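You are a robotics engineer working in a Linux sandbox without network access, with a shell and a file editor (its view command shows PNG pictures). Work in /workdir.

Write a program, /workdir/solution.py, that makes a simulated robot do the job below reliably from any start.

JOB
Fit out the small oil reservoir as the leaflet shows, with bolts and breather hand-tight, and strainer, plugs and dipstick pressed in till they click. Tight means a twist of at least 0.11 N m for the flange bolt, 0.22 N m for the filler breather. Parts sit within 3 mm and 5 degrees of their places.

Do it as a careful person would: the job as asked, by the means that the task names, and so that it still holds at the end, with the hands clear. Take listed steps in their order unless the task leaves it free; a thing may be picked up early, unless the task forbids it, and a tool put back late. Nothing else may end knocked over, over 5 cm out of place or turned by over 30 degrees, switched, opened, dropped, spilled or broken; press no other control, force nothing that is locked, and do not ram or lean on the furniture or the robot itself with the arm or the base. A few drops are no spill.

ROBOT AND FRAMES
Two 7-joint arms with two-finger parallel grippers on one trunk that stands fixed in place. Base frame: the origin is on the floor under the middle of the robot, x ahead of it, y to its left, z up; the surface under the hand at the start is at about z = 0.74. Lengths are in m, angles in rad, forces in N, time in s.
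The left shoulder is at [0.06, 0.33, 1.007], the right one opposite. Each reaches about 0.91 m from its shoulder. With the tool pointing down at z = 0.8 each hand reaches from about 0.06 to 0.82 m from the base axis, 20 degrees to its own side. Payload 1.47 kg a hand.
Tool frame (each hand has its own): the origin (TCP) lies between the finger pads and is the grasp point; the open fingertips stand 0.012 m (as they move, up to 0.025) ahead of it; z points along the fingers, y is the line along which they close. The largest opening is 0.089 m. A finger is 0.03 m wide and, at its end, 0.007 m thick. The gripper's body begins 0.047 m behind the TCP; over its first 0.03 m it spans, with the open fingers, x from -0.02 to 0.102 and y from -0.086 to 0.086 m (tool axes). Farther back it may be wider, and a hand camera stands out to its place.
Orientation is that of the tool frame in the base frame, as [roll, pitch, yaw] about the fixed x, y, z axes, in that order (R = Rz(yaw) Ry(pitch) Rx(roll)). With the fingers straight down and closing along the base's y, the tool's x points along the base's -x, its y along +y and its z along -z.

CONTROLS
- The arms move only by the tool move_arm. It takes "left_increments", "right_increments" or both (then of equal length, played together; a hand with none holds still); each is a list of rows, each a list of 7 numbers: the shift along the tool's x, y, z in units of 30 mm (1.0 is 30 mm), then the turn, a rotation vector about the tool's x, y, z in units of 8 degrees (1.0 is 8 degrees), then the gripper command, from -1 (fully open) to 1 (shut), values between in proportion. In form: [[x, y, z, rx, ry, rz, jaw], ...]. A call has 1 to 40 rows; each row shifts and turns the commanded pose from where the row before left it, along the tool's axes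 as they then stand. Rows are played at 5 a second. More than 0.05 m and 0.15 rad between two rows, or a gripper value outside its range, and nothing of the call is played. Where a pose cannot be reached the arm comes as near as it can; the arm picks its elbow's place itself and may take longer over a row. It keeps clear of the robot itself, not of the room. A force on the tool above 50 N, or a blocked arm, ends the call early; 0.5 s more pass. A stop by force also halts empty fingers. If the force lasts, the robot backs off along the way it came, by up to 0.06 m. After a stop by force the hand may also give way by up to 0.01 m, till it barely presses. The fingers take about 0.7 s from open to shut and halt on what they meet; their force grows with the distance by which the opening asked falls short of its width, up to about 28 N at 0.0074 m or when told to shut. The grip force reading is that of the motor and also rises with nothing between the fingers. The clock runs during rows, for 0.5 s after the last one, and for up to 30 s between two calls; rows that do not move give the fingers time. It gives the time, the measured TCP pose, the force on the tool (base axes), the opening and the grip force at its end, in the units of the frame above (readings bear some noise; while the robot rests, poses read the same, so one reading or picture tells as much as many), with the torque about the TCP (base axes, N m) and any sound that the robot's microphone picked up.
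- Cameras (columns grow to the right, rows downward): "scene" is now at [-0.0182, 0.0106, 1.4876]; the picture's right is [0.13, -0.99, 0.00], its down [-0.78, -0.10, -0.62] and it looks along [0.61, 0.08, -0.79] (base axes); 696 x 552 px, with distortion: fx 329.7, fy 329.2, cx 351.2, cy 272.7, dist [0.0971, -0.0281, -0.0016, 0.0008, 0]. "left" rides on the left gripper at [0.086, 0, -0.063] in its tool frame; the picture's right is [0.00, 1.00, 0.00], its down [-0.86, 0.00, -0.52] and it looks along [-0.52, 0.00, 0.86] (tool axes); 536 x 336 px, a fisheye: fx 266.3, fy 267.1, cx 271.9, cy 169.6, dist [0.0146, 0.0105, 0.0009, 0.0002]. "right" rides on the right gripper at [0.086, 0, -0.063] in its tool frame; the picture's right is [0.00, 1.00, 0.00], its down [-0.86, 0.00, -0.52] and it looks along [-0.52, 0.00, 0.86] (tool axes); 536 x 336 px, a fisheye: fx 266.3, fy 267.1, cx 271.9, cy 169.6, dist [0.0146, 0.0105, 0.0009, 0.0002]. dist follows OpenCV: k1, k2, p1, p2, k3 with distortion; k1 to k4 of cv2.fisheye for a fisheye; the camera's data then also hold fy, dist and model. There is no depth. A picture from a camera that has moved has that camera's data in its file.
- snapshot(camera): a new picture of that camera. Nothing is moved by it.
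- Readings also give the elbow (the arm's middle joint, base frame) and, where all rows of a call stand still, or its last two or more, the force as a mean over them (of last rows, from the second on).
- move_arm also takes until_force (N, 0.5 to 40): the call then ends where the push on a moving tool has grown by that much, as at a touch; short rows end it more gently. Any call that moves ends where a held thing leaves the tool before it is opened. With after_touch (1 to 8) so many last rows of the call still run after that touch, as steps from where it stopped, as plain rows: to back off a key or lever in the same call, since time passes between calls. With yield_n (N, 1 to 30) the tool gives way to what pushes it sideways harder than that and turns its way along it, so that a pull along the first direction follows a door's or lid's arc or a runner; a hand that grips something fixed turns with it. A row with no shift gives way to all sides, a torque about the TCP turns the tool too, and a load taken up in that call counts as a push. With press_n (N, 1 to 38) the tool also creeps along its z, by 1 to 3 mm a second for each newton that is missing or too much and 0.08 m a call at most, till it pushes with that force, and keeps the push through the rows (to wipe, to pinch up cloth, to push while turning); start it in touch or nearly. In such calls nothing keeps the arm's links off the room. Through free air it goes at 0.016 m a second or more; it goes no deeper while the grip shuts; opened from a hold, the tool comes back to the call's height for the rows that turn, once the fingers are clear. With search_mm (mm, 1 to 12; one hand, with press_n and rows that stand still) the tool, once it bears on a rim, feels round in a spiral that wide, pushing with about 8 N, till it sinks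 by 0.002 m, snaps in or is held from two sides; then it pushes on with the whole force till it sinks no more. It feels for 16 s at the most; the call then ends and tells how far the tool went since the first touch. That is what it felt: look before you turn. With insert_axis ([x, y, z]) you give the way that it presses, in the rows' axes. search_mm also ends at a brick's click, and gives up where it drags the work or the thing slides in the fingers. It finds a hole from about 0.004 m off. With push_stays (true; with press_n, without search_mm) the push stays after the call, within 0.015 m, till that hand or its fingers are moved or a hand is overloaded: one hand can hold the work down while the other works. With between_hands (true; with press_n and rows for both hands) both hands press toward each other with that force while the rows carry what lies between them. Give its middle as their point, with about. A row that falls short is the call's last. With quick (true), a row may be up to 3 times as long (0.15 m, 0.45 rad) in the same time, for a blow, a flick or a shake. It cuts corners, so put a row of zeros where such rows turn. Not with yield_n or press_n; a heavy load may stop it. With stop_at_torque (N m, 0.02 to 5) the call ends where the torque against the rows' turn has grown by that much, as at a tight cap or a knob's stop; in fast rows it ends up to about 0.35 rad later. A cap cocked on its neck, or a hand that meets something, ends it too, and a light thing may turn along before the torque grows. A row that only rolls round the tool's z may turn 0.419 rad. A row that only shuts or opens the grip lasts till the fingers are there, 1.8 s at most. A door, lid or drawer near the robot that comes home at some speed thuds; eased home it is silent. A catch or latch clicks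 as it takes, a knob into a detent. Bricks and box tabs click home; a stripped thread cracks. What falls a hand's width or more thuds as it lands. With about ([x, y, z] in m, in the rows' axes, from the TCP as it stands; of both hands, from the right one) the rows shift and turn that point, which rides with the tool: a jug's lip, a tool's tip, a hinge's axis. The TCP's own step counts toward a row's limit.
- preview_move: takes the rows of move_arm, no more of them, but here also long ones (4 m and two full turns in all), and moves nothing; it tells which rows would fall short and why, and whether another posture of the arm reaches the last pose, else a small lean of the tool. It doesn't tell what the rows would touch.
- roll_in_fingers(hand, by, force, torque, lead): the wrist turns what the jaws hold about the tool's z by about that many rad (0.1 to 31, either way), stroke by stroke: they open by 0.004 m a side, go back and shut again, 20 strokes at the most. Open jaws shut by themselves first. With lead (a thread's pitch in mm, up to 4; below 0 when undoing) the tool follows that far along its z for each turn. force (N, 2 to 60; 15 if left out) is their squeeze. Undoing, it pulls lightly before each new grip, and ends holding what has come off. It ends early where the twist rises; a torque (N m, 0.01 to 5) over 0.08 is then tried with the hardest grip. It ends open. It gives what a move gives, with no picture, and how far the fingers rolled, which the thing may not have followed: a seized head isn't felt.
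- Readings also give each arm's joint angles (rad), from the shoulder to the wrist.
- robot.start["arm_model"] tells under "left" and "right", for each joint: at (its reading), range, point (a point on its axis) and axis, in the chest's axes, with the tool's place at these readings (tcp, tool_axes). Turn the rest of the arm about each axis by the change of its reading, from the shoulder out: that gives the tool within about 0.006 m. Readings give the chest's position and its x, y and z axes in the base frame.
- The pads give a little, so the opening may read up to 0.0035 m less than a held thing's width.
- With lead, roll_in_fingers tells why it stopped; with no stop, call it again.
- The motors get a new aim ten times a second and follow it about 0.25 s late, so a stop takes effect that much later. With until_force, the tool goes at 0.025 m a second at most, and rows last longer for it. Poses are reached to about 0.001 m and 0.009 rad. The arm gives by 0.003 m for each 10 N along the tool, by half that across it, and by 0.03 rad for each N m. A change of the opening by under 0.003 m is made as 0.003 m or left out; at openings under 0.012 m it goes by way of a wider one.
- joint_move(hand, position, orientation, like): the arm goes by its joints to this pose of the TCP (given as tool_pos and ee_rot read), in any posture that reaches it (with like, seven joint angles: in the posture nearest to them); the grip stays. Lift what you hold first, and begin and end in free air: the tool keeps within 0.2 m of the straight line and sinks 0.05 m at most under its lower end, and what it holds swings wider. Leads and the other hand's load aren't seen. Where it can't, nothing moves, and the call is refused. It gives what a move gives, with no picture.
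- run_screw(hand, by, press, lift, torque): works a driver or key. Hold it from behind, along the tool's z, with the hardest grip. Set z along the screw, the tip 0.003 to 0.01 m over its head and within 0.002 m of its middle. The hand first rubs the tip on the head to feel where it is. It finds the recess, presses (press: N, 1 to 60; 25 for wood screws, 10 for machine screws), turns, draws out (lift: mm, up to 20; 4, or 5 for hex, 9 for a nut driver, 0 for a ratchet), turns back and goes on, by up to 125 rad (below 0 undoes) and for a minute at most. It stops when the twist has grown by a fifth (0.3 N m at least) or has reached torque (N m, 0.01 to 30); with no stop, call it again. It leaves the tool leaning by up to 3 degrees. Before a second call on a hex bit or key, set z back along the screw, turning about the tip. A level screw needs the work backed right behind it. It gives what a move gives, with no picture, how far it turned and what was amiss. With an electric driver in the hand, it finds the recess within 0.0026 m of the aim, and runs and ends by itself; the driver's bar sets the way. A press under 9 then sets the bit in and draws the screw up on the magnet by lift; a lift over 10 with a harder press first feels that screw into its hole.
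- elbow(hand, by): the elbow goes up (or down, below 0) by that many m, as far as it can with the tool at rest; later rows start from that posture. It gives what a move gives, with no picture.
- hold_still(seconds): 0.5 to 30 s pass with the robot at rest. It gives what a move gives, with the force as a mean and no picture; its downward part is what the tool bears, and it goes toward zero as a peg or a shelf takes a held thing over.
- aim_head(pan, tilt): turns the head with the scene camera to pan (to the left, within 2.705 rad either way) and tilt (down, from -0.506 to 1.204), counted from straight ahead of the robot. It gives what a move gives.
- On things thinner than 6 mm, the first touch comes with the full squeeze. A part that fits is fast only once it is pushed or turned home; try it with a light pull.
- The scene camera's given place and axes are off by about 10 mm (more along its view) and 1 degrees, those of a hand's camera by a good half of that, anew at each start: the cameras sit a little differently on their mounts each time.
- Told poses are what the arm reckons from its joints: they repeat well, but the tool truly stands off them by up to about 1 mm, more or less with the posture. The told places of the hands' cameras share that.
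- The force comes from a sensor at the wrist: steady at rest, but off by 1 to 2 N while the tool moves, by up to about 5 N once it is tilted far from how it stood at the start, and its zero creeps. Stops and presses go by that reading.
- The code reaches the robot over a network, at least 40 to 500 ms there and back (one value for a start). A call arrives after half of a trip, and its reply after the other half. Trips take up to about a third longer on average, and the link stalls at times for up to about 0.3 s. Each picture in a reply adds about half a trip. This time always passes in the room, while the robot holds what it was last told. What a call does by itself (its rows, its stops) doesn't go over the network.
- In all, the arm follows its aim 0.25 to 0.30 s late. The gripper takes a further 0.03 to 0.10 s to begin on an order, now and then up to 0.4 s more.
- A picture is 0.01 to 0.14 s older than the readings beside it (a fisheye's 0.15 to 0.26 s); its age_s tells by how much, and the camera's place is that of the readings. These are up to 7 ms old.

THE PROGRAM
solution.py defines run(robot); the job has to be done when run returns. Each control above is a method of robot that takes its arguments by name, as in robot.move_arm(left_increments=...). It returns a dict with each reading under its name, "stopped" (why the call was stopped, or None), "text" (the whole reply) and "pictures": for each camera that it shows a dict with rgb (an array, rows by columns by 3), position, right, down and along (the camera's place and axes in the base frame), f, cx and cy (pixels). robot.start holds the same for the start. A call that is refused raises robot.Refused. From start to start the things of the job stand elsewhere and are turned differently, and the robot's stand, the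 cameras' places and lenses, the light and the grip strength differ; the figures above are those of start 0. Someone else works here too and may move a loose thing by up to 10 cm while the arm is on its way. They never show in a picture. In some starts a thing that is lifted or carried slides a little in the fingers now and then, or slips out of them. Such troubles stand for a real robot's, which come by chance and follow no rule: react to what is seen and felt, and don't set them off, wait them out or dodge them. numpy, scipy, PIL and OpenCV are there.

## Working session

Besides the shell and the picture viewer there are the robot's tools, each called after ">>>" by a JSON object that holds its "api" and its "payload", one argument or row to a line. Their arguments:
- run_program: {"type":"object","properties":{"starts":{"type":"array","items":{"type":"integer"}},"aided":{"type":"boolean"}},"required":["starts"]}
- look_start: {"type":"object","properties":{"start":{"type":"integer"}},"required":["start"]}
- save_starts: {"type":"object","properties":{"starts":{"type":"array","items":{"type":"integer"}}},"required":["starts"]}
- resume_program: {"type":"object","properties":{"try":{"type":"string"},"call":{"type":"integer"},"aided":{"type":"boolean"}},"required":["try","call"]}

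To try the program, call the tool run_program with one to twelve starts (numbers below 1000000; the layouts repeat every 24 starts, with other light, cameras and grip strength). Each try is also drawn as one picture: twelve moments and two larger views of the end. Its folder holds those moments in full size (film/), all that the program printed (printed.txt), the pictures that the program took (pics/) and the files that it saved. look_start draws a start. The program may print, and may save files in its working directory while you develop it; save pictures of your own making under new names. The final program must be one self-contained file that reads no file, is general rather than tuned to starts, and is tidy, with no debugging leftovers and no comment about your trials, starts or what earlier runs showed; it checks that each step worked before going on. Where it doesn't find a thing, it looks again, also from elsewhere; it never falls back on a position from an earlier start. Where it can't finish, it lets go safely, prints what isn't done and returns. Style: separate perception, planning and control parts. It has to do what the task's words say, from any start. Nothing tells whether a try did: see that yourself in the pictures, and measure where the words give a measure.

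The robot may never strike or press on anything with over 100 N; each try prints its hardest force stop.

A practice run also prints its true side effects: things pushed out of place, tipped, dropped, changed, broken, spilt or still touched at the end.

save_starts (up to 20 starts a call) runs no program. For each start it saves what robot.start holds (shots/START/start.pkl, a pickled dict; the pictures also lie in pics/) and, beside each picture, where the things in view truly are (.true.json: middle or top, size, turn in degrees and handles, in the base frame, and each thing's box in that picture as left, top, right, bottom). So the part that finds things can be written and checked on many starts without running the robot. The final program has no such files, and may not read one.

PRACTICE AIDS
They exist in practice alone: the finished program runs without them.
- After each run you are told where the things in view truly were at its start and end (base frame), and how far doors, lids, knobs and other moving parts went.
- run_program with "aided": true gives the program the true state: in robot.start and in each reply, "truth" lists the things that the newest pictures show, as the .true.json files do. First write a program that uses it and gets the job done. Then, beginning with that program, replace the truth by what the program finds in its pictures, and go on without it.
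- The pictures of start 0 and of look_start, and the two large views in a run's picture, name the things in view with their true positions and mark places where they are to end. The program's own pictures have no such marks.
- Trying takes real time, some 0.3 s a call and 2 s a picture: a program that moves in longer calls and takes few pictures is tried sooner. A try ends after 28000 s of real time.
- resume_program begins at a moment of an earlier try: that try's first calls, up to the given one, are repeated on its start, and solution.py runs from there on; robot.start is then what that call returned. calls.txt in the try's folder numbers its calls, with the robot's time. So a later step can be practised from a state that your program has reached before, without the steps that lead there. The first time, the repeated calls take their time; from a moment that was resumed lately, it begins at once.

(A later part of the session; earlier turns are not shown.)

```bash
cd /workdir && wc -l src/*.py && cat dev/build.sh && cat src/a_geometry.py
```

```text
   234 src/a_geometry.py
   227 src/b_shapes.py
   249 src/c_perception.py
   325 src/d_finding.py
   184 src/e_planning.py
   414 src/f_grasping.py
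   183 src/g_control.py
   440 src/h_job.py
  2256 total
#!/bin/bash
# build.sh [extra file] ; "final" leaves the recorder and the notes out
cd /workdir
if [ "$1" = final ]; then cat src/*.py | grep -v '^ *note(' > solution.py
elif [ -n "$1" ]; then cat src/*.py $1 dev/rec.py > solution.py
else cat src/*.py dev/rec.py > solution.py; fi
python3 -c "import ast;ast.parse(open('/workdir/solution.py').read())"; wc -l solution.py
"""Fit out the oil reservoir: strainer, gasket, cover, bolts, screen, breather, plugs, dipstick.

The file has five parts: geometry, the known shapes, perception, planning, control, and then
the job that ties them together. Lengths are in m and angles in rad.
"""
from contextlib import suppress
from copy import copy
from dataclasses import dataclass, field, replace
from functools import cached_property, lru_cache
from itertools import islice

import cv2
import numpy as np
from scipy import ndimage
from scipy.optimize import least_squares, linear_sum_assignment
from scipy.spatial import KDTree
from scipy.spatial.transform import Rotation

MM = 0.001
DEG = np.pi / 180
UP = np.array([0.0, 0.0, 1.0])


class Trouble(Exception):
    """A step did not go as planned; whoever catches this looks again and retries."""


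# ======================================================================================
# Geometry
# ======================================================================================

def unit(v):
    return v / np.maximum(np.linalg.norm(v, axis=-1, keepdims=True), 1e-12)


def wrap(angle, period=2 * np.pi):
    return (angle + period / 2) % period - period / 2


def bearing(v):
    return np.arctan2(v[..., 1], v[..., 0])


def level(angle):
    """The level unit vector with this bearing."""
    return np.stack([np.cos(angle), np.sin(angle), np.zeros_like(angle)], -1)


def turn(rotvec):
    return Rotation.from_rotvec(rotvec).as_matrix()


def rotvec_of(matrix):
    return Rotation.from_matrix(matrix).as_rotvec()


def about_z(angle):
    return turn(np.multiply.outer(angle, UP))


def grid(*axes):
    """All combinations of the given values, one to a row."""
    return np.stack(np.meshgrid(*axes, indexing="ij"), -1).reshape(-1, len(axes))


def span(low, high, step):
    """Evenly spaced values from low to high, at most step apart."""
    return np.linspace(low, high, int(np.ceil((high - low) / step - 1e-9)) + 1)


@dataclass(frozen=True, eq=False)
class Frame:
    """A rigid placement: where the origin is and how the axes (columns) point."""
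    at: np.ndarray
    axes: np.ndarray = field(default_factory=lambda: np.eye(3))

    def out(self, points):
        return points @ self.axes.T + self.at

    def into(self, points):
        return (points - self.at) @ self.axes

    def __matmul__(self, other):
        return Frame(self.out(other.at), self.axes @ other.axes)

    def inverse(self):
        return Frame(-self.at @ self.axes, self.axes.T)

    def moved(self, shift, rotvec=(0, 0, 0)):
        return Frame(self.at + shift, turn(rotvec) @ self.axes)

    @property
    def axis(self):
        return self.axes[:, 2]

    @property
    def tilt(self):
        return np.arccos(np.clip(self.axes[2, 2], -1, 1))

    @property
    def yaw(self):
        return bearing(self.axes[:, 0])


# A tool pose is [x, y, z, heading, lean]. The jaws always close along a level line. The heading
# is the bearing of the camera's side of the hand; with a lean above 0 the fingers point that way.

def tool_axes(poses):
    poses = np.asarray(poses)
    ahead, lean = level(poses[..., 3]), poses[..., 4, None]
    x = ahead * np.cos(lean) + UP * np.sin(lean)
    z = ahead * np.sin(lean) - UP * np.cos(lean)
    return np.stack([x, np.cross(z, x), z], -1)


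def tool_frame(pose):
    return Frame(np.array(pose[:3], float), tool_axes(pose))


def pose_of(frame):
    heading = bearing(frame.axes[:, 1]) + np.pi / 2
    return np.r_[frame.at, wrap(heading), np.arctan2(frame.axis @ level(heading), -frame.axis[2])]


def poses_holding(local, targets, headings, leans):
    """Tool poses that put the points `local` (tool axes) at `targets`."""
    poses = np.zeros((len(headings), 5))
    poses[:, 3], poses[:, 4] = headings, leans
    poses[:, :3] = targets - (tool_axes(poses) @ np.asarray(local)[..., None])[..., 0]
    return poses


def raised(poses, height):
    return poses + np.multiply.outer(height, [0, 0, 1, 0, 0])


class Solid:
    """A convex body between two level outlines; a round one has no upright edges."""

    def __init__(self, bottom, top, round_=False):
        self.bottom, self.top, self.round = bottom, top, round_
        self.corners = np.vstack([bottom, top])
        sides = unit(np.cross(np.roll(bottom, -1, 0) - bottom, top - bottom))
        self.normals = np.vstack([sides, UP, -UP])
        self.offsets = np.r_[(sides * bottom).sum(1), top[0, 2], -bottom[0, 2]]

    def hides(self, points, eye):
        """Which points this body hides from the eye."""
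        closing = unit(eye - points) @ self.normals.T
        with np.errstate(divide="ignore", invalid="ignore"):
            meets = (self.offsets - points @ self.normals.T) / closing
        enters = np.where(closing < 0, meets, 0).max(1).clip(0)
        leaves = np.where(closing >= 0, meets, np.inf).min(1)
        return leaves - enters > 0.5 * MM

    def edges(self):
        """Its edges as (starts, ends) of straight pieces."""
        rims = [(rim, np.roll(rim, -1, 0)) for rim in (self.bottom, self.top)]
        return rims if self.round else rims + [(self.bottom, self.top)]

    def faces(self):
        """The outlines of its faces, with points enough to be drawn through a fisheye."""
        sides = np.stack([self.bottom, np.roll(self.bottom, -1, 0), np.roll(self.top, -1, 0), self.top], 1)
        steps = np.arange(0, 1, 1 if self.round else 1 / 8)[:, None]
        return [(corners[:, :, None] + steps * (np.roll(corners, -1, 1) - corners)[:, :, None]).reshape(len(corners), -1, 3)
                for corners in (sides, np.array([self.bottom, self.top]))]

    def flanks(self, eye):
        """The two lines at which a round body's side turns away from the eye."""
        low, high = self.bottom.mean(0), self.top.mean(0)
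        r_low, r_high = np.linalg.norm(self.bottom[0] - low), np.linalg.norm(self.top[0] - high)
        r_eye = r_low + (r_high - r_low) * (eye[2] - low[2]) / (high[2] - low[2])
        cosine = r_eye / max(np.linalg.norm((eye - low)[:2]), 1e-9)
        if abs(cosine) >= 1:
            return np.zeros((0, 3)), np.zeros((0, 3))
        outward = level(bearing(eye - low) + np.arccos(cosine) * np.array([-1, 1]))
        return low + r_low * outward, high + r_high * outward


def ring(radius, z, x=0, y=0, count=None):
    """A level outline; all arguments in mm."""
    count = count or int(np.clip(radius * 3, 20, 60))
    return (level(np.arange(count) * 2 * np.pi / count) * radius + [x, y, z]) * MM


def drum(radius, z0, z1, x=0, y=0, top_radius=None):
    bottom = ring(radius, z0, x, y)
    return Solid(bottom, ring(top_radius or radius, z1, x, y, len(bottom)), round_=True)


def hexagon(across_flats, z0, z1):
    """A hexagonal prism with two of its flats facing along y."""
    return Solid(*(ring(across_flats / np.sqrt(3), z, count=6) for z in (z0, z1)))


def block(x0, x1, y0, y1, z0, z1):
    return Solid(*(np.array([[x0, y0, z], [x1, y0, z], [x1, y1, z], [x0, y1, z]]) * MM for z in (z0, z1)))


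def sample_lines(starts, ends, step):
    """Points along straight pieces, with each point's direction and the length it stands for."""
    lengths = np.linalg.norm(ends - starts, axis=1)
    counts = np.maximum(1, np.round(lengths / step)).astype(int)
    line = np.repeat(np.arange(len(starts)), counts)
    along = (np.arange(len(line)) - np.repeat(np.cumsum(counts) - counts, counts) + 0.5) / counts[line]
    return (starts[line] + along[:, None] * (ends - starts)[line], unit(ends - starts)[line],
            (lengths / counts)[line])


class Shape:
    """Solids, with further outlines (holes, rings) on their faces. z is the axis, upward as fitted."""

    def __init__(self, solids, marks=(), drawn=None, step=2 * MM):
        self.solids, self.step = solids, step
        self.drawn = solids if drawn is None else drawn
        lines = [edge for solid in self.drawn for edge in solid.edges()]
        lines += [(mark, np.roll(mark, -1, 0)) for mark in marks]
        self.samples = sample_lines(*(np.vstack(ends) for ends in zip(*lines)), step)
        self.corners = np.vstack([solid.corners for solid in solids])
        self.radius = np.linalg.norm(self.corners, axis=1).max()

    def hides(self, points, eye):
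        return np.any([solid.hides(points, eye) for solid in self.solids], 0)

    def outline(self, eye):
        """Points, directions and lengths of the edges that show from the eye (own axes)."""
        samples = self.samples
        flanks = [solid.flanks(eye) for solid in self.drawn if solid.round]
        if flanks:
            extra = sample_lines(*(np.vstack(ends) for ends in zip(*flanks)), self.step)
            samples = [np.concatenate(pair) for pair in zip(samples, extra)]
        shown = ~self.hides(samples[0], eye)
        return [values[shown] for values in samples]
```

```bash
cd /workdir && cat src/b_shapes.py
```

```text
# ======================================================================================
# The known shapes (their measures in mm)
# ======================================================================================

BOLT_HOLES = [(50.8, 46.8), (-50.8, -46.8), (50.8, -46.8), (-50.8, 46.8)]    # crosswise
DOWELS = [(55, 0), (-55, 0)]
BLUE_PORT, RED_PORT, DIPSTICK_PORT = (43.8, -103.8), (-43.8, -103.8), (0, 103.7)
BENCH_BELOW_FLANGE = 136 * MM

# The reservoir's origin is the middle of its flange's face. It is bolted to the bench.
BENCH_TOP = block(-250, 440, -600, 600, -137, -136).top
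FLANGE = block(-66, 66, -62, 62, -5, 0)
PORTS = [drum(14.2, -5, 7.3, *BLUE_PORT), drum(11.8, -5, 7.3, *RED_PORT), drum(10.5, -5, 10.4, *DIPSTICK_PORT)]
FEET = [solid for x in (-77.5, 77.5) for y in (-148, 148)
        for solid in (block(x - 13, x + 13, y - 13, y + 13, -136, -132), drum(9, -132, -124, x, y))]
TANK = Shape(
    [FLANGE, *PORTS, *FEET, *(drum(3, 0, 13.4, *at) for at in DOWELS), block(-88, 88, -135, 135, -136, -5),
     block(-99, -88, -12, 12, -136, -105), block(-26, 26, 135, 148, -100, -35)],
    drawn=[],
    marks=[FLANGE.top, ring(42, 0), *(ring(5.1, 0, *at) for at in BOLT_HOLES), *(port.top for port in PORTS),
           ring(9.7, 7.3, *BLUE_PORT), ring(7.2, 7.3, *RED_PORT), ring(7.9, 10.4, *DIPSTICK_PORT),
           ring(20.3, -4.9, *BLUE_PORT), ring(17.9, -4.9, *RED_PORT)], step=3 * MM)


@dataclass(frozen=True, eq=False)
class Grip:
    """A stretch of a thing, along its axis, that the pads may close on."""
    middle: np.ndarray
    length: float
    width: float
    spins: tuple = ()       # the thing's turns, from the hand's heading, at which it fits the pads; none if round
    give: float = 4 * MM    # by how much the jaws may shut beyond its width

    @property
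    def widest(self):
        """Its width across the corners, if it is a hexagon."""
        return self.width * (1.155 if len(self.spins) == 6 else 1)


def stretch(z0, z1, width, spins=(), x=0):
    return Grip(np.array([x, 0, (z0 + z1) / 2]) * MM, (z1 - z0) * MM, width * MM, tuple(spins))


@dataclass(frozen=True, eq=False)
class Kind:
    """A sort of loose thing. Its origin is half way up its axis."""
    name: str
    shape: Shape
    tint: tuple                         # how its colour differs from the bench's, see View.tints
    painted: slice = field(default_factory=lambda: slice(None))     # the solids that have this colour
    period: float = 0                   # the turn about its axis after which it looks the same; 0 if round
    tilts: tuple = (0,)                 # of its axis, in the ways that it can rest
    lift: float = 0                     # how high it stands on its own support
    grips: tuple = ()                   # by which it is fitted
    low_grips: tuple = ()               # by which it is handed over when it does not stand upright

    @cached_property
    def half_height(self):
        return -self.shape.corners[:, 2].min()

    @cached_property
    def paint(self):
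        return np.vstack([solid.corners for solid in self.shape.solids[self.painted]])

    @cached_property
    def anchor(self):
        """The middle of its painted part."""
        return (self.paint.min(0) + self.paint.max(0)) / 2

    @cached_property
    def radius(self):
        """Of its painted part, round its axis."""
        return np.linalg.norm((self.paint - self.anchor)[:, :2], axis=1).max()

    @cached_property
    def swatches(self):
        """Points at which its colour is sure to show."""
        points = Shape(self.shape.solids[self.painted], step=self.shape.step).samples[0]
        return points + unit(self.anchor - points) * (2.5 * MM + 0.05 * self.radius)


def plate_holes(z):
    return [*(ring(5.5, z, *at) for at in BOLT_HOLES), *(ring(3.6, z, *at) for at in DOWELS)]


def plug(name, tint, shank, collar, knob):
    return Kind(name, Shape([drum(shank, -12, -2.3), drum(collar, -2.3, 0), drum(knob, 0, 12)]), tint,
                tilts=(0, 97.6 * DEG, np.pi), grips=(stretch(0, 12, 2 * knob),), low_grips=(stretch(-12, -2.3, 2 * shank),))


def leaflet_slice(z0, z1):
    """A layer of the leaflet, which leans back on its prop."""
    return Solid(*(block(-210, 210, -96.5 + 0.504 * (z + 132.5), 96.5, z, z + 1).bottom for z in (z0, z1)))


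STEEL = (-0.34, 0.09)
FLATS = np.arange(6) * 60 * DEG
STRAINER = Kind(
    "strainer", Shape([drum(21, -40, -22), drum(20.3, -22, 18), drum(21, 18, 23.5), hexagon(22, 23.5, 40)],
                      [ring(10, -40)], step=3 * MM),
    STEEL, period=60 * DEG, tilts=(0, 90 * DEG, np.pi),
    grips=(stretch(23.5, 40, 22, FLATS),), low_grips=(stretch(-19, 13, 42, FLATS),))
GASKET = Kind(
    "gasket", Shape([block(-66, 66, -62, 62, -1.5, 1.5)], [ring(42, 1.5), *plate_holes(1.5)], step=4 * MM),
    (0.26, 0.03), period=np.pi, lift=14 * MM,
    grips=tuple(stretch(-4, 3, 26.8, (-90 * DEG, 90 * DEG), x) for x in (-52.6, 52.6)))
COVER = Kind(
    "cover", Shape([block(-66, 66, -62, 62, -13, -10), drum(16.5, -10, 13)],
                   [ring(12, 13), ring(27, -9), *plate_holes(-10)], step=4 * MM),
    STEEL, slice(1), np.pi, grips=(stretch(-6, 13, 33),))
BOLT = Kind(
    "bolt", Shape([drum(3.3, -11.75, -8, top_radius=5), drum(5, -8, -0.25), drum(10.5, -0.25, 1.75),
                   hexagon(17, 1.75, 11.75)]),
    STEEL, slice(2, 4), 60 * DEG, (0, 61 * DEG, 101 * DEG, np.pi),
    grips=(stretch(1.75, 11.75, 17, FLATS),), low_grips=(stretch(-9, -0.25, 10, FLATS),))
SCREEN = Kind(
    "screen", Shape([drum(10.3, -18, 10), drum(15.2, 10, 17)], [ring(10, 17)]),
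    (0.6, -0.41), tilts=(0, 79 * DEG, np.pi), grips=(stretch(10, 17, 30.4),), low_grips=(stretch(-18, 6, 20.6),))
BREATHER = Kind(
    "breather", Shape([drum(24, -23, -2.3), hexagon(45.6, -2.3, 13), drum(21, 13, 19), drum(21, 19, 23, top_radius=18)],
                      [ring(14, 23), ring(18.5, -23)], step=3 * MM),
    STEEL, slice(1, 4), 60 * DEG, (0, 93 * DEG, np.pi),
    grips=(stretch(-2.3, 13, 45.6, FLATS),), low_grips=(stretch(-23, -6, 48, FLATS),))
BLUE_PLUG = plug("blue plug", (-1.35, 0.26), 9.2, 13.8, 12.2)
RED_PLUG = plug("red plug", (0.95, 1.1), 6.5, 11.3, 9.7)
DIPSTICK = Kind(
    "dipstick", Shape([drum(1.7, -56, 22), drum(7, 22, 32), drum(11, 32, 35), drum(8.5, 35, 41),
                       drum(12, 41, 54.5), drum(12, 54.5, 56, top_radius=10.7)]),
    (0.93, -0.9), slice(2, 6), tilts=(0, 84.5 * DEG), lift=12 * MM,
    grips=(stretch(44, 55, 24),), low_grips=(stretch(22, 32, 15),))
STAND = Kind("dipstick stand", Shape([drum(29, -50, -40), drum(10.5, -40, 50)], step=3 * MM), STEEL, slice(1))
HOLDER = Kind("holder", Shape([block(-90, 90, -46, 46, -11, 11)],
                              [*(ring(6, 11, x, -22) for x in (-66, -22, 22, 66)), ring(8.3, 11, -44, 24),
                               ring(10.8, 11, 22, 24)], step=5 * MM), (0.085, -0.012), period=2 * np.pi)
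REST = Kind("gasket rest", Shape([block(-72, 72, 26, 40, -7, 7), block(-72, 72, -40, -26, -7, 7),
                                  block(-9, 9, -26, 26, -7, -2)]), HOLDER.tint)
LEAFLET = Kind("leaflet", Shape([block(-210, 210, -95, -50, -132.5, -132), *map(leaflet_slice, *np.add.outer(
    [0, 26.5], np.arange(-132.5, 132, 26.5)))], drawn=[], step=10 * MM, marks=[np.array(
        [[-210, -96.5, -132.5], [210, -96.5, -132.5], [210, 37, 132.5], [-210, 37, 132.5]]) * MM]),
    STEEL, slice(1), 2 * np.pi)


@dataclass(frozen=True, eq=False)
class Seat:
    """Where a part goes, in the reservoir's axes. Heights are those of the part over its home."""
    kind: Kind
    home: np.ndarray
    bears: float            # at this height it first bears, once it has found its way in
    clear: float            # at this height it is clear of everything beneath it
    max_lean: float         # of the hand that brings it
    well: float = 0         # how far the fingers may dip below the flange's face
    keyed: bool = False     # it goes on square with the flange
    on_cover: bool = False
    clicks: bool = False
    tight: float = 0        # the twist (N m) that it has to be screwed to
    lead: float = 0         # of its thread, for each turn

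    def height(self, turned):
        """How high the part stands once it has been screwed in by this angle."""
        return self.bears - self.lead * turned / (2 * np.pi)


def seat(kind, x, y, z, bears, clear, max_lean, well=0, **fastening):
    return Seat(kind, np.array([x, y, z]) * MM, bears * MM, clear * MM, max_lean * DEG, well * MM, **fastening)


LEAFLET_STEPS = [
    [seat(STRAINER, 0, 0, -44, 4, 98, 12, well=24, clicks=True)],
    [seat(GASKET, 0, 0, 1.5, 4, 14, 6, well=8, keyed=True)],
    [seat(COVER, 0, 0, 16, 0, 11, 25, keyed=True)],
    [seat(BOLT, *hole, 6, 4.5, 12, 30, on_cover=True, tight=0.11, lead=1.5 * MM) for hole in BOLT_HOLES],
    [seat(SCREEN, 0, 0, 19, 0, 28, 35, on_cover=True)],
    [seat(BREATHER, 0, 0, 40, 4, 20, 30, on_cover=True, tight=0.22, lead=2 * MM)],
    [seat(BLUE_PLUG, *BLUE_PORT, 10, 9, 9.5, 20, clicks=True), seat(RED_PLUG, *RED_PORT, 10, 9, 9.5, 20, clicks=True)],
    [seat(DIPSTICK, *DIPSTICK_PORT, -22, 1, 89, 45, clicks=True)]]

# The gripper, in its tool frame.
OPENING = 88.7 * MM
CAMERA_AT = np.array([0.086, 0.0, -0.063])
CAMERA_DIP = 31.2 * DEG


def fingertip(gap):
    """How far the fingertips stand ahead of the TCP at this opening."""
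    return np.sqrt(0.055 ** 2 - (gap / 2 - 0.0089) ** 2) - 0.02984


@lru_cache(maxsize=None)
def fingers(gap_mm):
    """The fingers and their linkage, as the hand's camera sees them."""
    inner, tip, outer = gap_mm / 2, fingertip(gap_mm * MM) / MM, 51 + 0.4 * gap_mm
    pieces = [(15, inner, inner + 7.5, tip - 10, tip), (15, inner, inner + 13, tip - 32, tip - 10),
              (17, inner, inner + 26, -47, tip - 32), (9, inner, outer, -75, tip - 52)]
    return Shape([block(-x, x, *sorted((side * y0, side * y1)), z0, z1)
                  for x, y0, y1, z0, z1 in pieces for side in (-1, 1)], step=0.1)


def skin(solids, step):
    """Points all over the faces of these blocks."""
    points = []
    for solid in solids:
        low, high = solid.corners.min(0), solid.corners.max(0)
        cloud = grid(*(span(a, b, step) for a, b in zip(low, high)))
        points.append(cloud[(np.isclose(cloud, low) | np.isclose(cloud, high)).any(1)])
    return np.vstack(points)


def palm(z, half_x, half_y, squareness):
    """A cross-section of the gripper's body: a rectangle with rounded corners."""
    rays = level(np.arange(24) * 15 * DEG) * [half_x, half_y, 0]
    return (rays / np.linalg.norm(rays[:, :2] / [half_x, half_y], squareness, axis=1)[:, None] + [0, 0, z]) * MM


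# The palm and wrist, the box on the palm's back, and the camera on its bracket.
HAND_BODY = np.vstack([
    palm(-47, 13, 26, 5), *(palm(z, *size, 5) for z, *size in np.linspace([-47, 26, 52], [-152, 37, 47], 9)),
    *(palm(z, 50, 50, 2) for z in span(-300, -165, 20)),
    skin([block(-56, -30, -17, 17, -117, -78), block(64, 105, -14, 14, -100, -55), block(35, 64, -6, 6, -130, -88)], 14 * MM)])


@lru_cache(maxsize=None)
def hand_cloud(gap_mm):
    pieces = fingers(gap_mm).solids
    return np.vstack([skin(pieces[:4], 7.5 * MM), skin(pieces[4:], 14 * MM), HAND_BODY])
```

```bash
cd /workdir && cat src/e_planning.py
```

```text
# ======================================================================================
# Planning
# ======================================================================================

APPROACH = 0.09     # how far the hands are drawn back before and after a handover
DETOUR = 2.0        # the cost of standing a part on the bench and taking it again

# Where things may stand that have not been found yet, in the reservoir's axes.
UNSEEN_PARTS = Shape([block(-400, 600, -800, 800, -136, -5)], step=1)
UNSEEN_LEAFLET = Shape([block(190, 600, -800, 800, -136, 135)], step=1)


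class Arm:
    """One arm's kinematics, with the elbow kept up."""
    FREE = [0, 1, 3, 4, 5, 6]
    MAX_SWING = 165 * DEG       # of the heading, from straight away from the shoulder

    def __init__(self, name, start):
        model = start["arm_model"][name]
        chest = Frame(np.array(start["chest position"]), np.array(start["chest axes"]).T)
        self.name, self.zero, self.limits = name, np.array(model["at"]), np.array(model["range"])
        self.points, self.axes = chest.out(np.array(model["point"])), unit(np.array(model["axis"]) @ chest.axes.T)
        self.tool = chest @ Frame(np.array(model["tcp"]), Rotation.from_matrix(np.array(model["tool_axes"]).T).as_matrix())
        self.shoulder, self.sense = self.points[0], np.sign(self.axes[0, 2])
        self.side = np.sign(self.shoulder[1])

    def outward(self, points):
        return bearing(points[..., :3] - self.shoulder)

    def swing(self, poses):
        return wrap(poses[..., 3] - self.outward(poses))

    def distance(self, point):
        return np.linalg.norm((point[..., :3] - self.shoulder)[..., :2], axis=-1)

    def forward(self, angles):
        """The TCP, the tool's axes, and each joint's point and axis, for rows of joint angles."""
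        turns = turn(((angles - self.zero)[..., None] * self.axes).reshape(-1, 3)).reshape(-1, 7, 3, 3)
        axes, shift = np.tile(np.eye(3), (len(angles), 1, 1)), np.zeros((len(angles), 3))
        joint_points, joint_axes = [], []
        for i in range(7):
            joint_points.append(axes @ self.points[i] + shift)
            joint_axes.append(axes @ self.axes[i])
            axes = axes @ turns[:, i]
            shift = joint_points[-1] - axes @ self.points[i]
        return axes @ self.tool.at + shift, axes @ self.tool.axes, np.stack(joint_points, 1), np.stack(joint_axes, 1)

    def solve(self, poses):
        """Joint angles for these poses, and the strain of each (infinite where out of reach)."""
        wanted = tool_axes(poses)
        angles = np.tile([0, 0.3, 0, 1.8, 0, 1.1, 0], (len(poses), 1))
        angles[:, 0], angles[:, 6] = self.sense * self.outward(poses), -self.sense * self.swing(poses)
        low, high = self.limits.T + [[0.08], [-0.08]]
        low[3], low[5] = 0.62, 0.2      # short of the stretched arm and the stretched wrist
        todo = np.arange(len(poses))
        for _ in range(18):
            at, axes, joint_points, joint_axes = self.forward(angles[todo])
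            error = np.c_[poses[todo, :3] - at, 0.15 * np.cross(axes, wanted[todo], axis=1).sum(2)]
            off = np.linalg.norm(error, axis=1) > 0.5 * MM
            slopes = np.concatenate([np.cross(joint_axes, at[:, None] - joint_points), 0.3 * joint_axes], 2)
            slopes, todo = slopes[off][:, self.FREE], todo[off]
            if not len(todo):
                break
            step = np.linalg.solve(slopes @ slopes.transpose(0, 2, 1) + 1e-4 * np.eye(6), slopes @ error[off, :, None])[..., 0]
            angles[todo[:, None], self.FREE] += step * 0.5 / np.maximum(np.abs(step).max(1, keepdims=True), 0.5)
            angles = np.clip(angles, low, high)
        strain = (2 * np.maximum(1.0 - angles[:, 3], 0) + np.maximum(angles[:, 3] - 2.7, 0)
                  + 2 * np.maximum(0.45 - angles[:, 5], 0) + np.maximum(np.abs(angles[:, 6]) - 2.3, 0))
        strain[todo] = np.inf
        strain[np.abs(self.swing(poses)) > self.MAX_SWING] = np.inf
        return angles, strain

    def forearm(self, angles):
        """Points on the underside of the wrist and forearm."""
        joints = self.forward(angles)[2]
        middles = joints[:, 5, None] + np.linspace(0, 1, 6)[:, None] * (joints[:, 3] - joints[:, 5])[:, None]
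        ball = np.vstack([ring(60, -15, count=8), ring(35, -50, count=6), [[0, 0, -0.06]]])
        return (middles[:, :, None] + ball).reshape(len(angles), -1, 3)


class Terrain:
    """How high things stand over each spot, padded by each of MARGINS (sideways, upward, over the bench)."""
    CELL, CORNER, CELLS = 2.5 * MM, np.array([-0.05, -0.95]), (520, 760)
    TIGHT, SNUG, EASY, WIDE = range(4)
    MARGINS = np.array([(0, 0.8, -1), (5, 2, 1.5), (10, 4, 3), (17.5, 20, 25)]) * MM

    def __init__(self, bench, obstacles):
        self.bench = bench
        tops = np.zeros(self.CELLS, np.float32)
        pieces = [frame.out(solid.corners) for shape, frame in obstacles for solid in shape.solids]
        for corners in sorted(pieces, key=lambda corners: corners[:, 2].max()):
            cells = np.round((corners[:, :2] - self.CORNER) / self.CELL).astype(np.int32)
            cv2.fillConvexPoly(tops, cv2.convexHull(cells[:, ::-1].copy()), float(corners[:, 2].max()))
        self.layers = []
        for sideways, upward, over_bench in self.MARGINS:
            disc = cv2.getStructuringElement(cv2.MORPH_ELLIPSE, (2 * round(sideways / self.CELL) + 1,) * 2)
            self.layers.append(np.maximum(cv2.dilate(tops, disc) + upward, bench + over_bench))

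    def height(self, points, layer):
        i, j = (np.clip((points[..., k] - self.CORNER[k]) / self.CELL + 0.5, 0, self.CELLS[k] - 1).astype(np.int32)
                for k in (0, 1))
        return self.layers[layer][i, j]

    def room(self, points, layer):
        """The least height of each set of points over the terrain; below 0 they run into it."""
        return (points[..., 2] - self.height(points, layer)).min(-1)

    def rise_needed(self, poses, cloud):
        """How far each pose has to be raised for this cloud (tool axes) to travel freely."""
        return np.maximum(-self.room(clouds_at(poses, cloud), self.WIDE), 0)


def clouds_at(poses, cloud):
    return (cloud.astype(np.float32) @ tool_axes(poses).astype(np.float32).transpose(0, 2, 1)
            + poses[:, None, :3].astype(np.float32))


def plan_route(arm, terrain, start, goal, cloud):
    """The poses of a way from over `start` to over `goal` that clears the terrain.

    The start's heading is counted on from the bearing of the arm, so that it tells the way round.
    """
    def with_swing(pose, swing):
        return np.r_[pose[:3], swing, pose[4]]

    def drawn_in(pose, distance):
        nearer = pose.copy()
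        nearer[:2] = (arm.shoulder + level(arm.outward(pose)) * min(distance, arm.distance(pose)))[:2]
        return nearer

    first, last = with_swing(start, start[3] - arm.outward(start)), with_swing(goal, arm.swing(goal))
    middle = (first + last) / 2
    level_middle = middle * [1, 1, 1, 1, 0]
    best = None
    for stops in ([], [drawn_in(middle, 0.55)], [drawn_in(level_middle, 0.5)],
                  [drawn_in(first, arm.distance(first) - 0.12), drawn_in(last, arm.distance(last) - 0.12)]):
        corners = [first, *stops, last]
        poses = np.vstack([np.linspace(a, b, 2 + int(np.linalg.norm((b - a) * [1, 1, 1, 0.13, 0.3]) / 0.012))[:-1]
                           for a, b in zip(corners, corners[1:])] + [last])
        poses[:, 3] += arm.outward(poses)
        poses[:, 2] = upper_hull(ndimage.maximum_filter1d(poses[:, 2] + terrain.rise_needed(poses, cloud), 3))
        misses = np.isinf(arm.solve(poses[::2])[1]).sum()
        if best is None or misses < best[0]:
            best = misses, poses
        if not misses:
            break
    return best[1]


def upper_hull(values):
    """The lowest arch that lies over all these values."""
    knots = [0]
    while knots[-1] < len(values) - 1:
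        rest = np.arange(knots[-1] + 1, len(values))
        knots.append(rest[np.argmax((values[rest] - values[knots[-1]]) / (rest - knots[-1]))])
    return np.interp(np.arange(len(values)), knots, values[knots])


def plan_view(arm, terrain, now, target, distance, slant, earlier=(), sightlines=None):
    """A pose from which the hand's camera shows the target, from another side than `earlier` eyes."""
    swing, lean, scale, aside = grid(span(-160, 160, 20) * DEG, span(-15, 45, 15) * DEG,
                                     [1, 1.3, 1.7], np.array([0, -14, 14]) * DEG).T
    dip = CAMERA_DIP + aside
    local = CAMERA_AT + distance * scale[:, None] * np.c_[-np.sin(dip), 0 * dip, np.cos(dip)]
    poses = poses_holding(local, target, arm.outward(target) + swing, lean)
    eyes = poses[:, :3] + tool_axes(poses) @ CAMERA_AT
    towards = unit(eyes - target)
    cost = (1.5 * np.abs(np.arccos(towards[:, 2]) - slant) + 1.5 * (scale - 1) + np.abs(aside) + 0.4 * np.abs(lean)
            + 0.1 * np.abs(arm.swing(poses) - arm.swing(now)) + 0.5 * np.linalg.norm(poses[:, :3] - now[:3], axis=1))
    for eye in earlier:
        cost += 3 * np.maximum(45 * DEG - np.arccos(np.clip(towards @ unit(eye - target), -1, 1)), 0)
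    for toll, ways in ((4, towards), (0.8, towards * [-1, -1, 1])):     # what hides it, and what steel would mirror
        rays = target + span(0.02, 0.2, 0.01)[:, None] * ways[:, None]
        cost += toll * ((sightlines or terrain).room(rays, Terrain.SNUG) < 0)
    angles, strain = arm.solve(poses)
    for i in np.argsort(cost + strain):
        if np.isinf(strain[i]):
            break
        if (not terrain.rise_needed(poses[[i]], hand_cloud(89))[0]
                and terrain.room(arm.forearm(angles[[i]]), Terrain.WIDE)[0] > 0):
            return poses[i]
    return None
```

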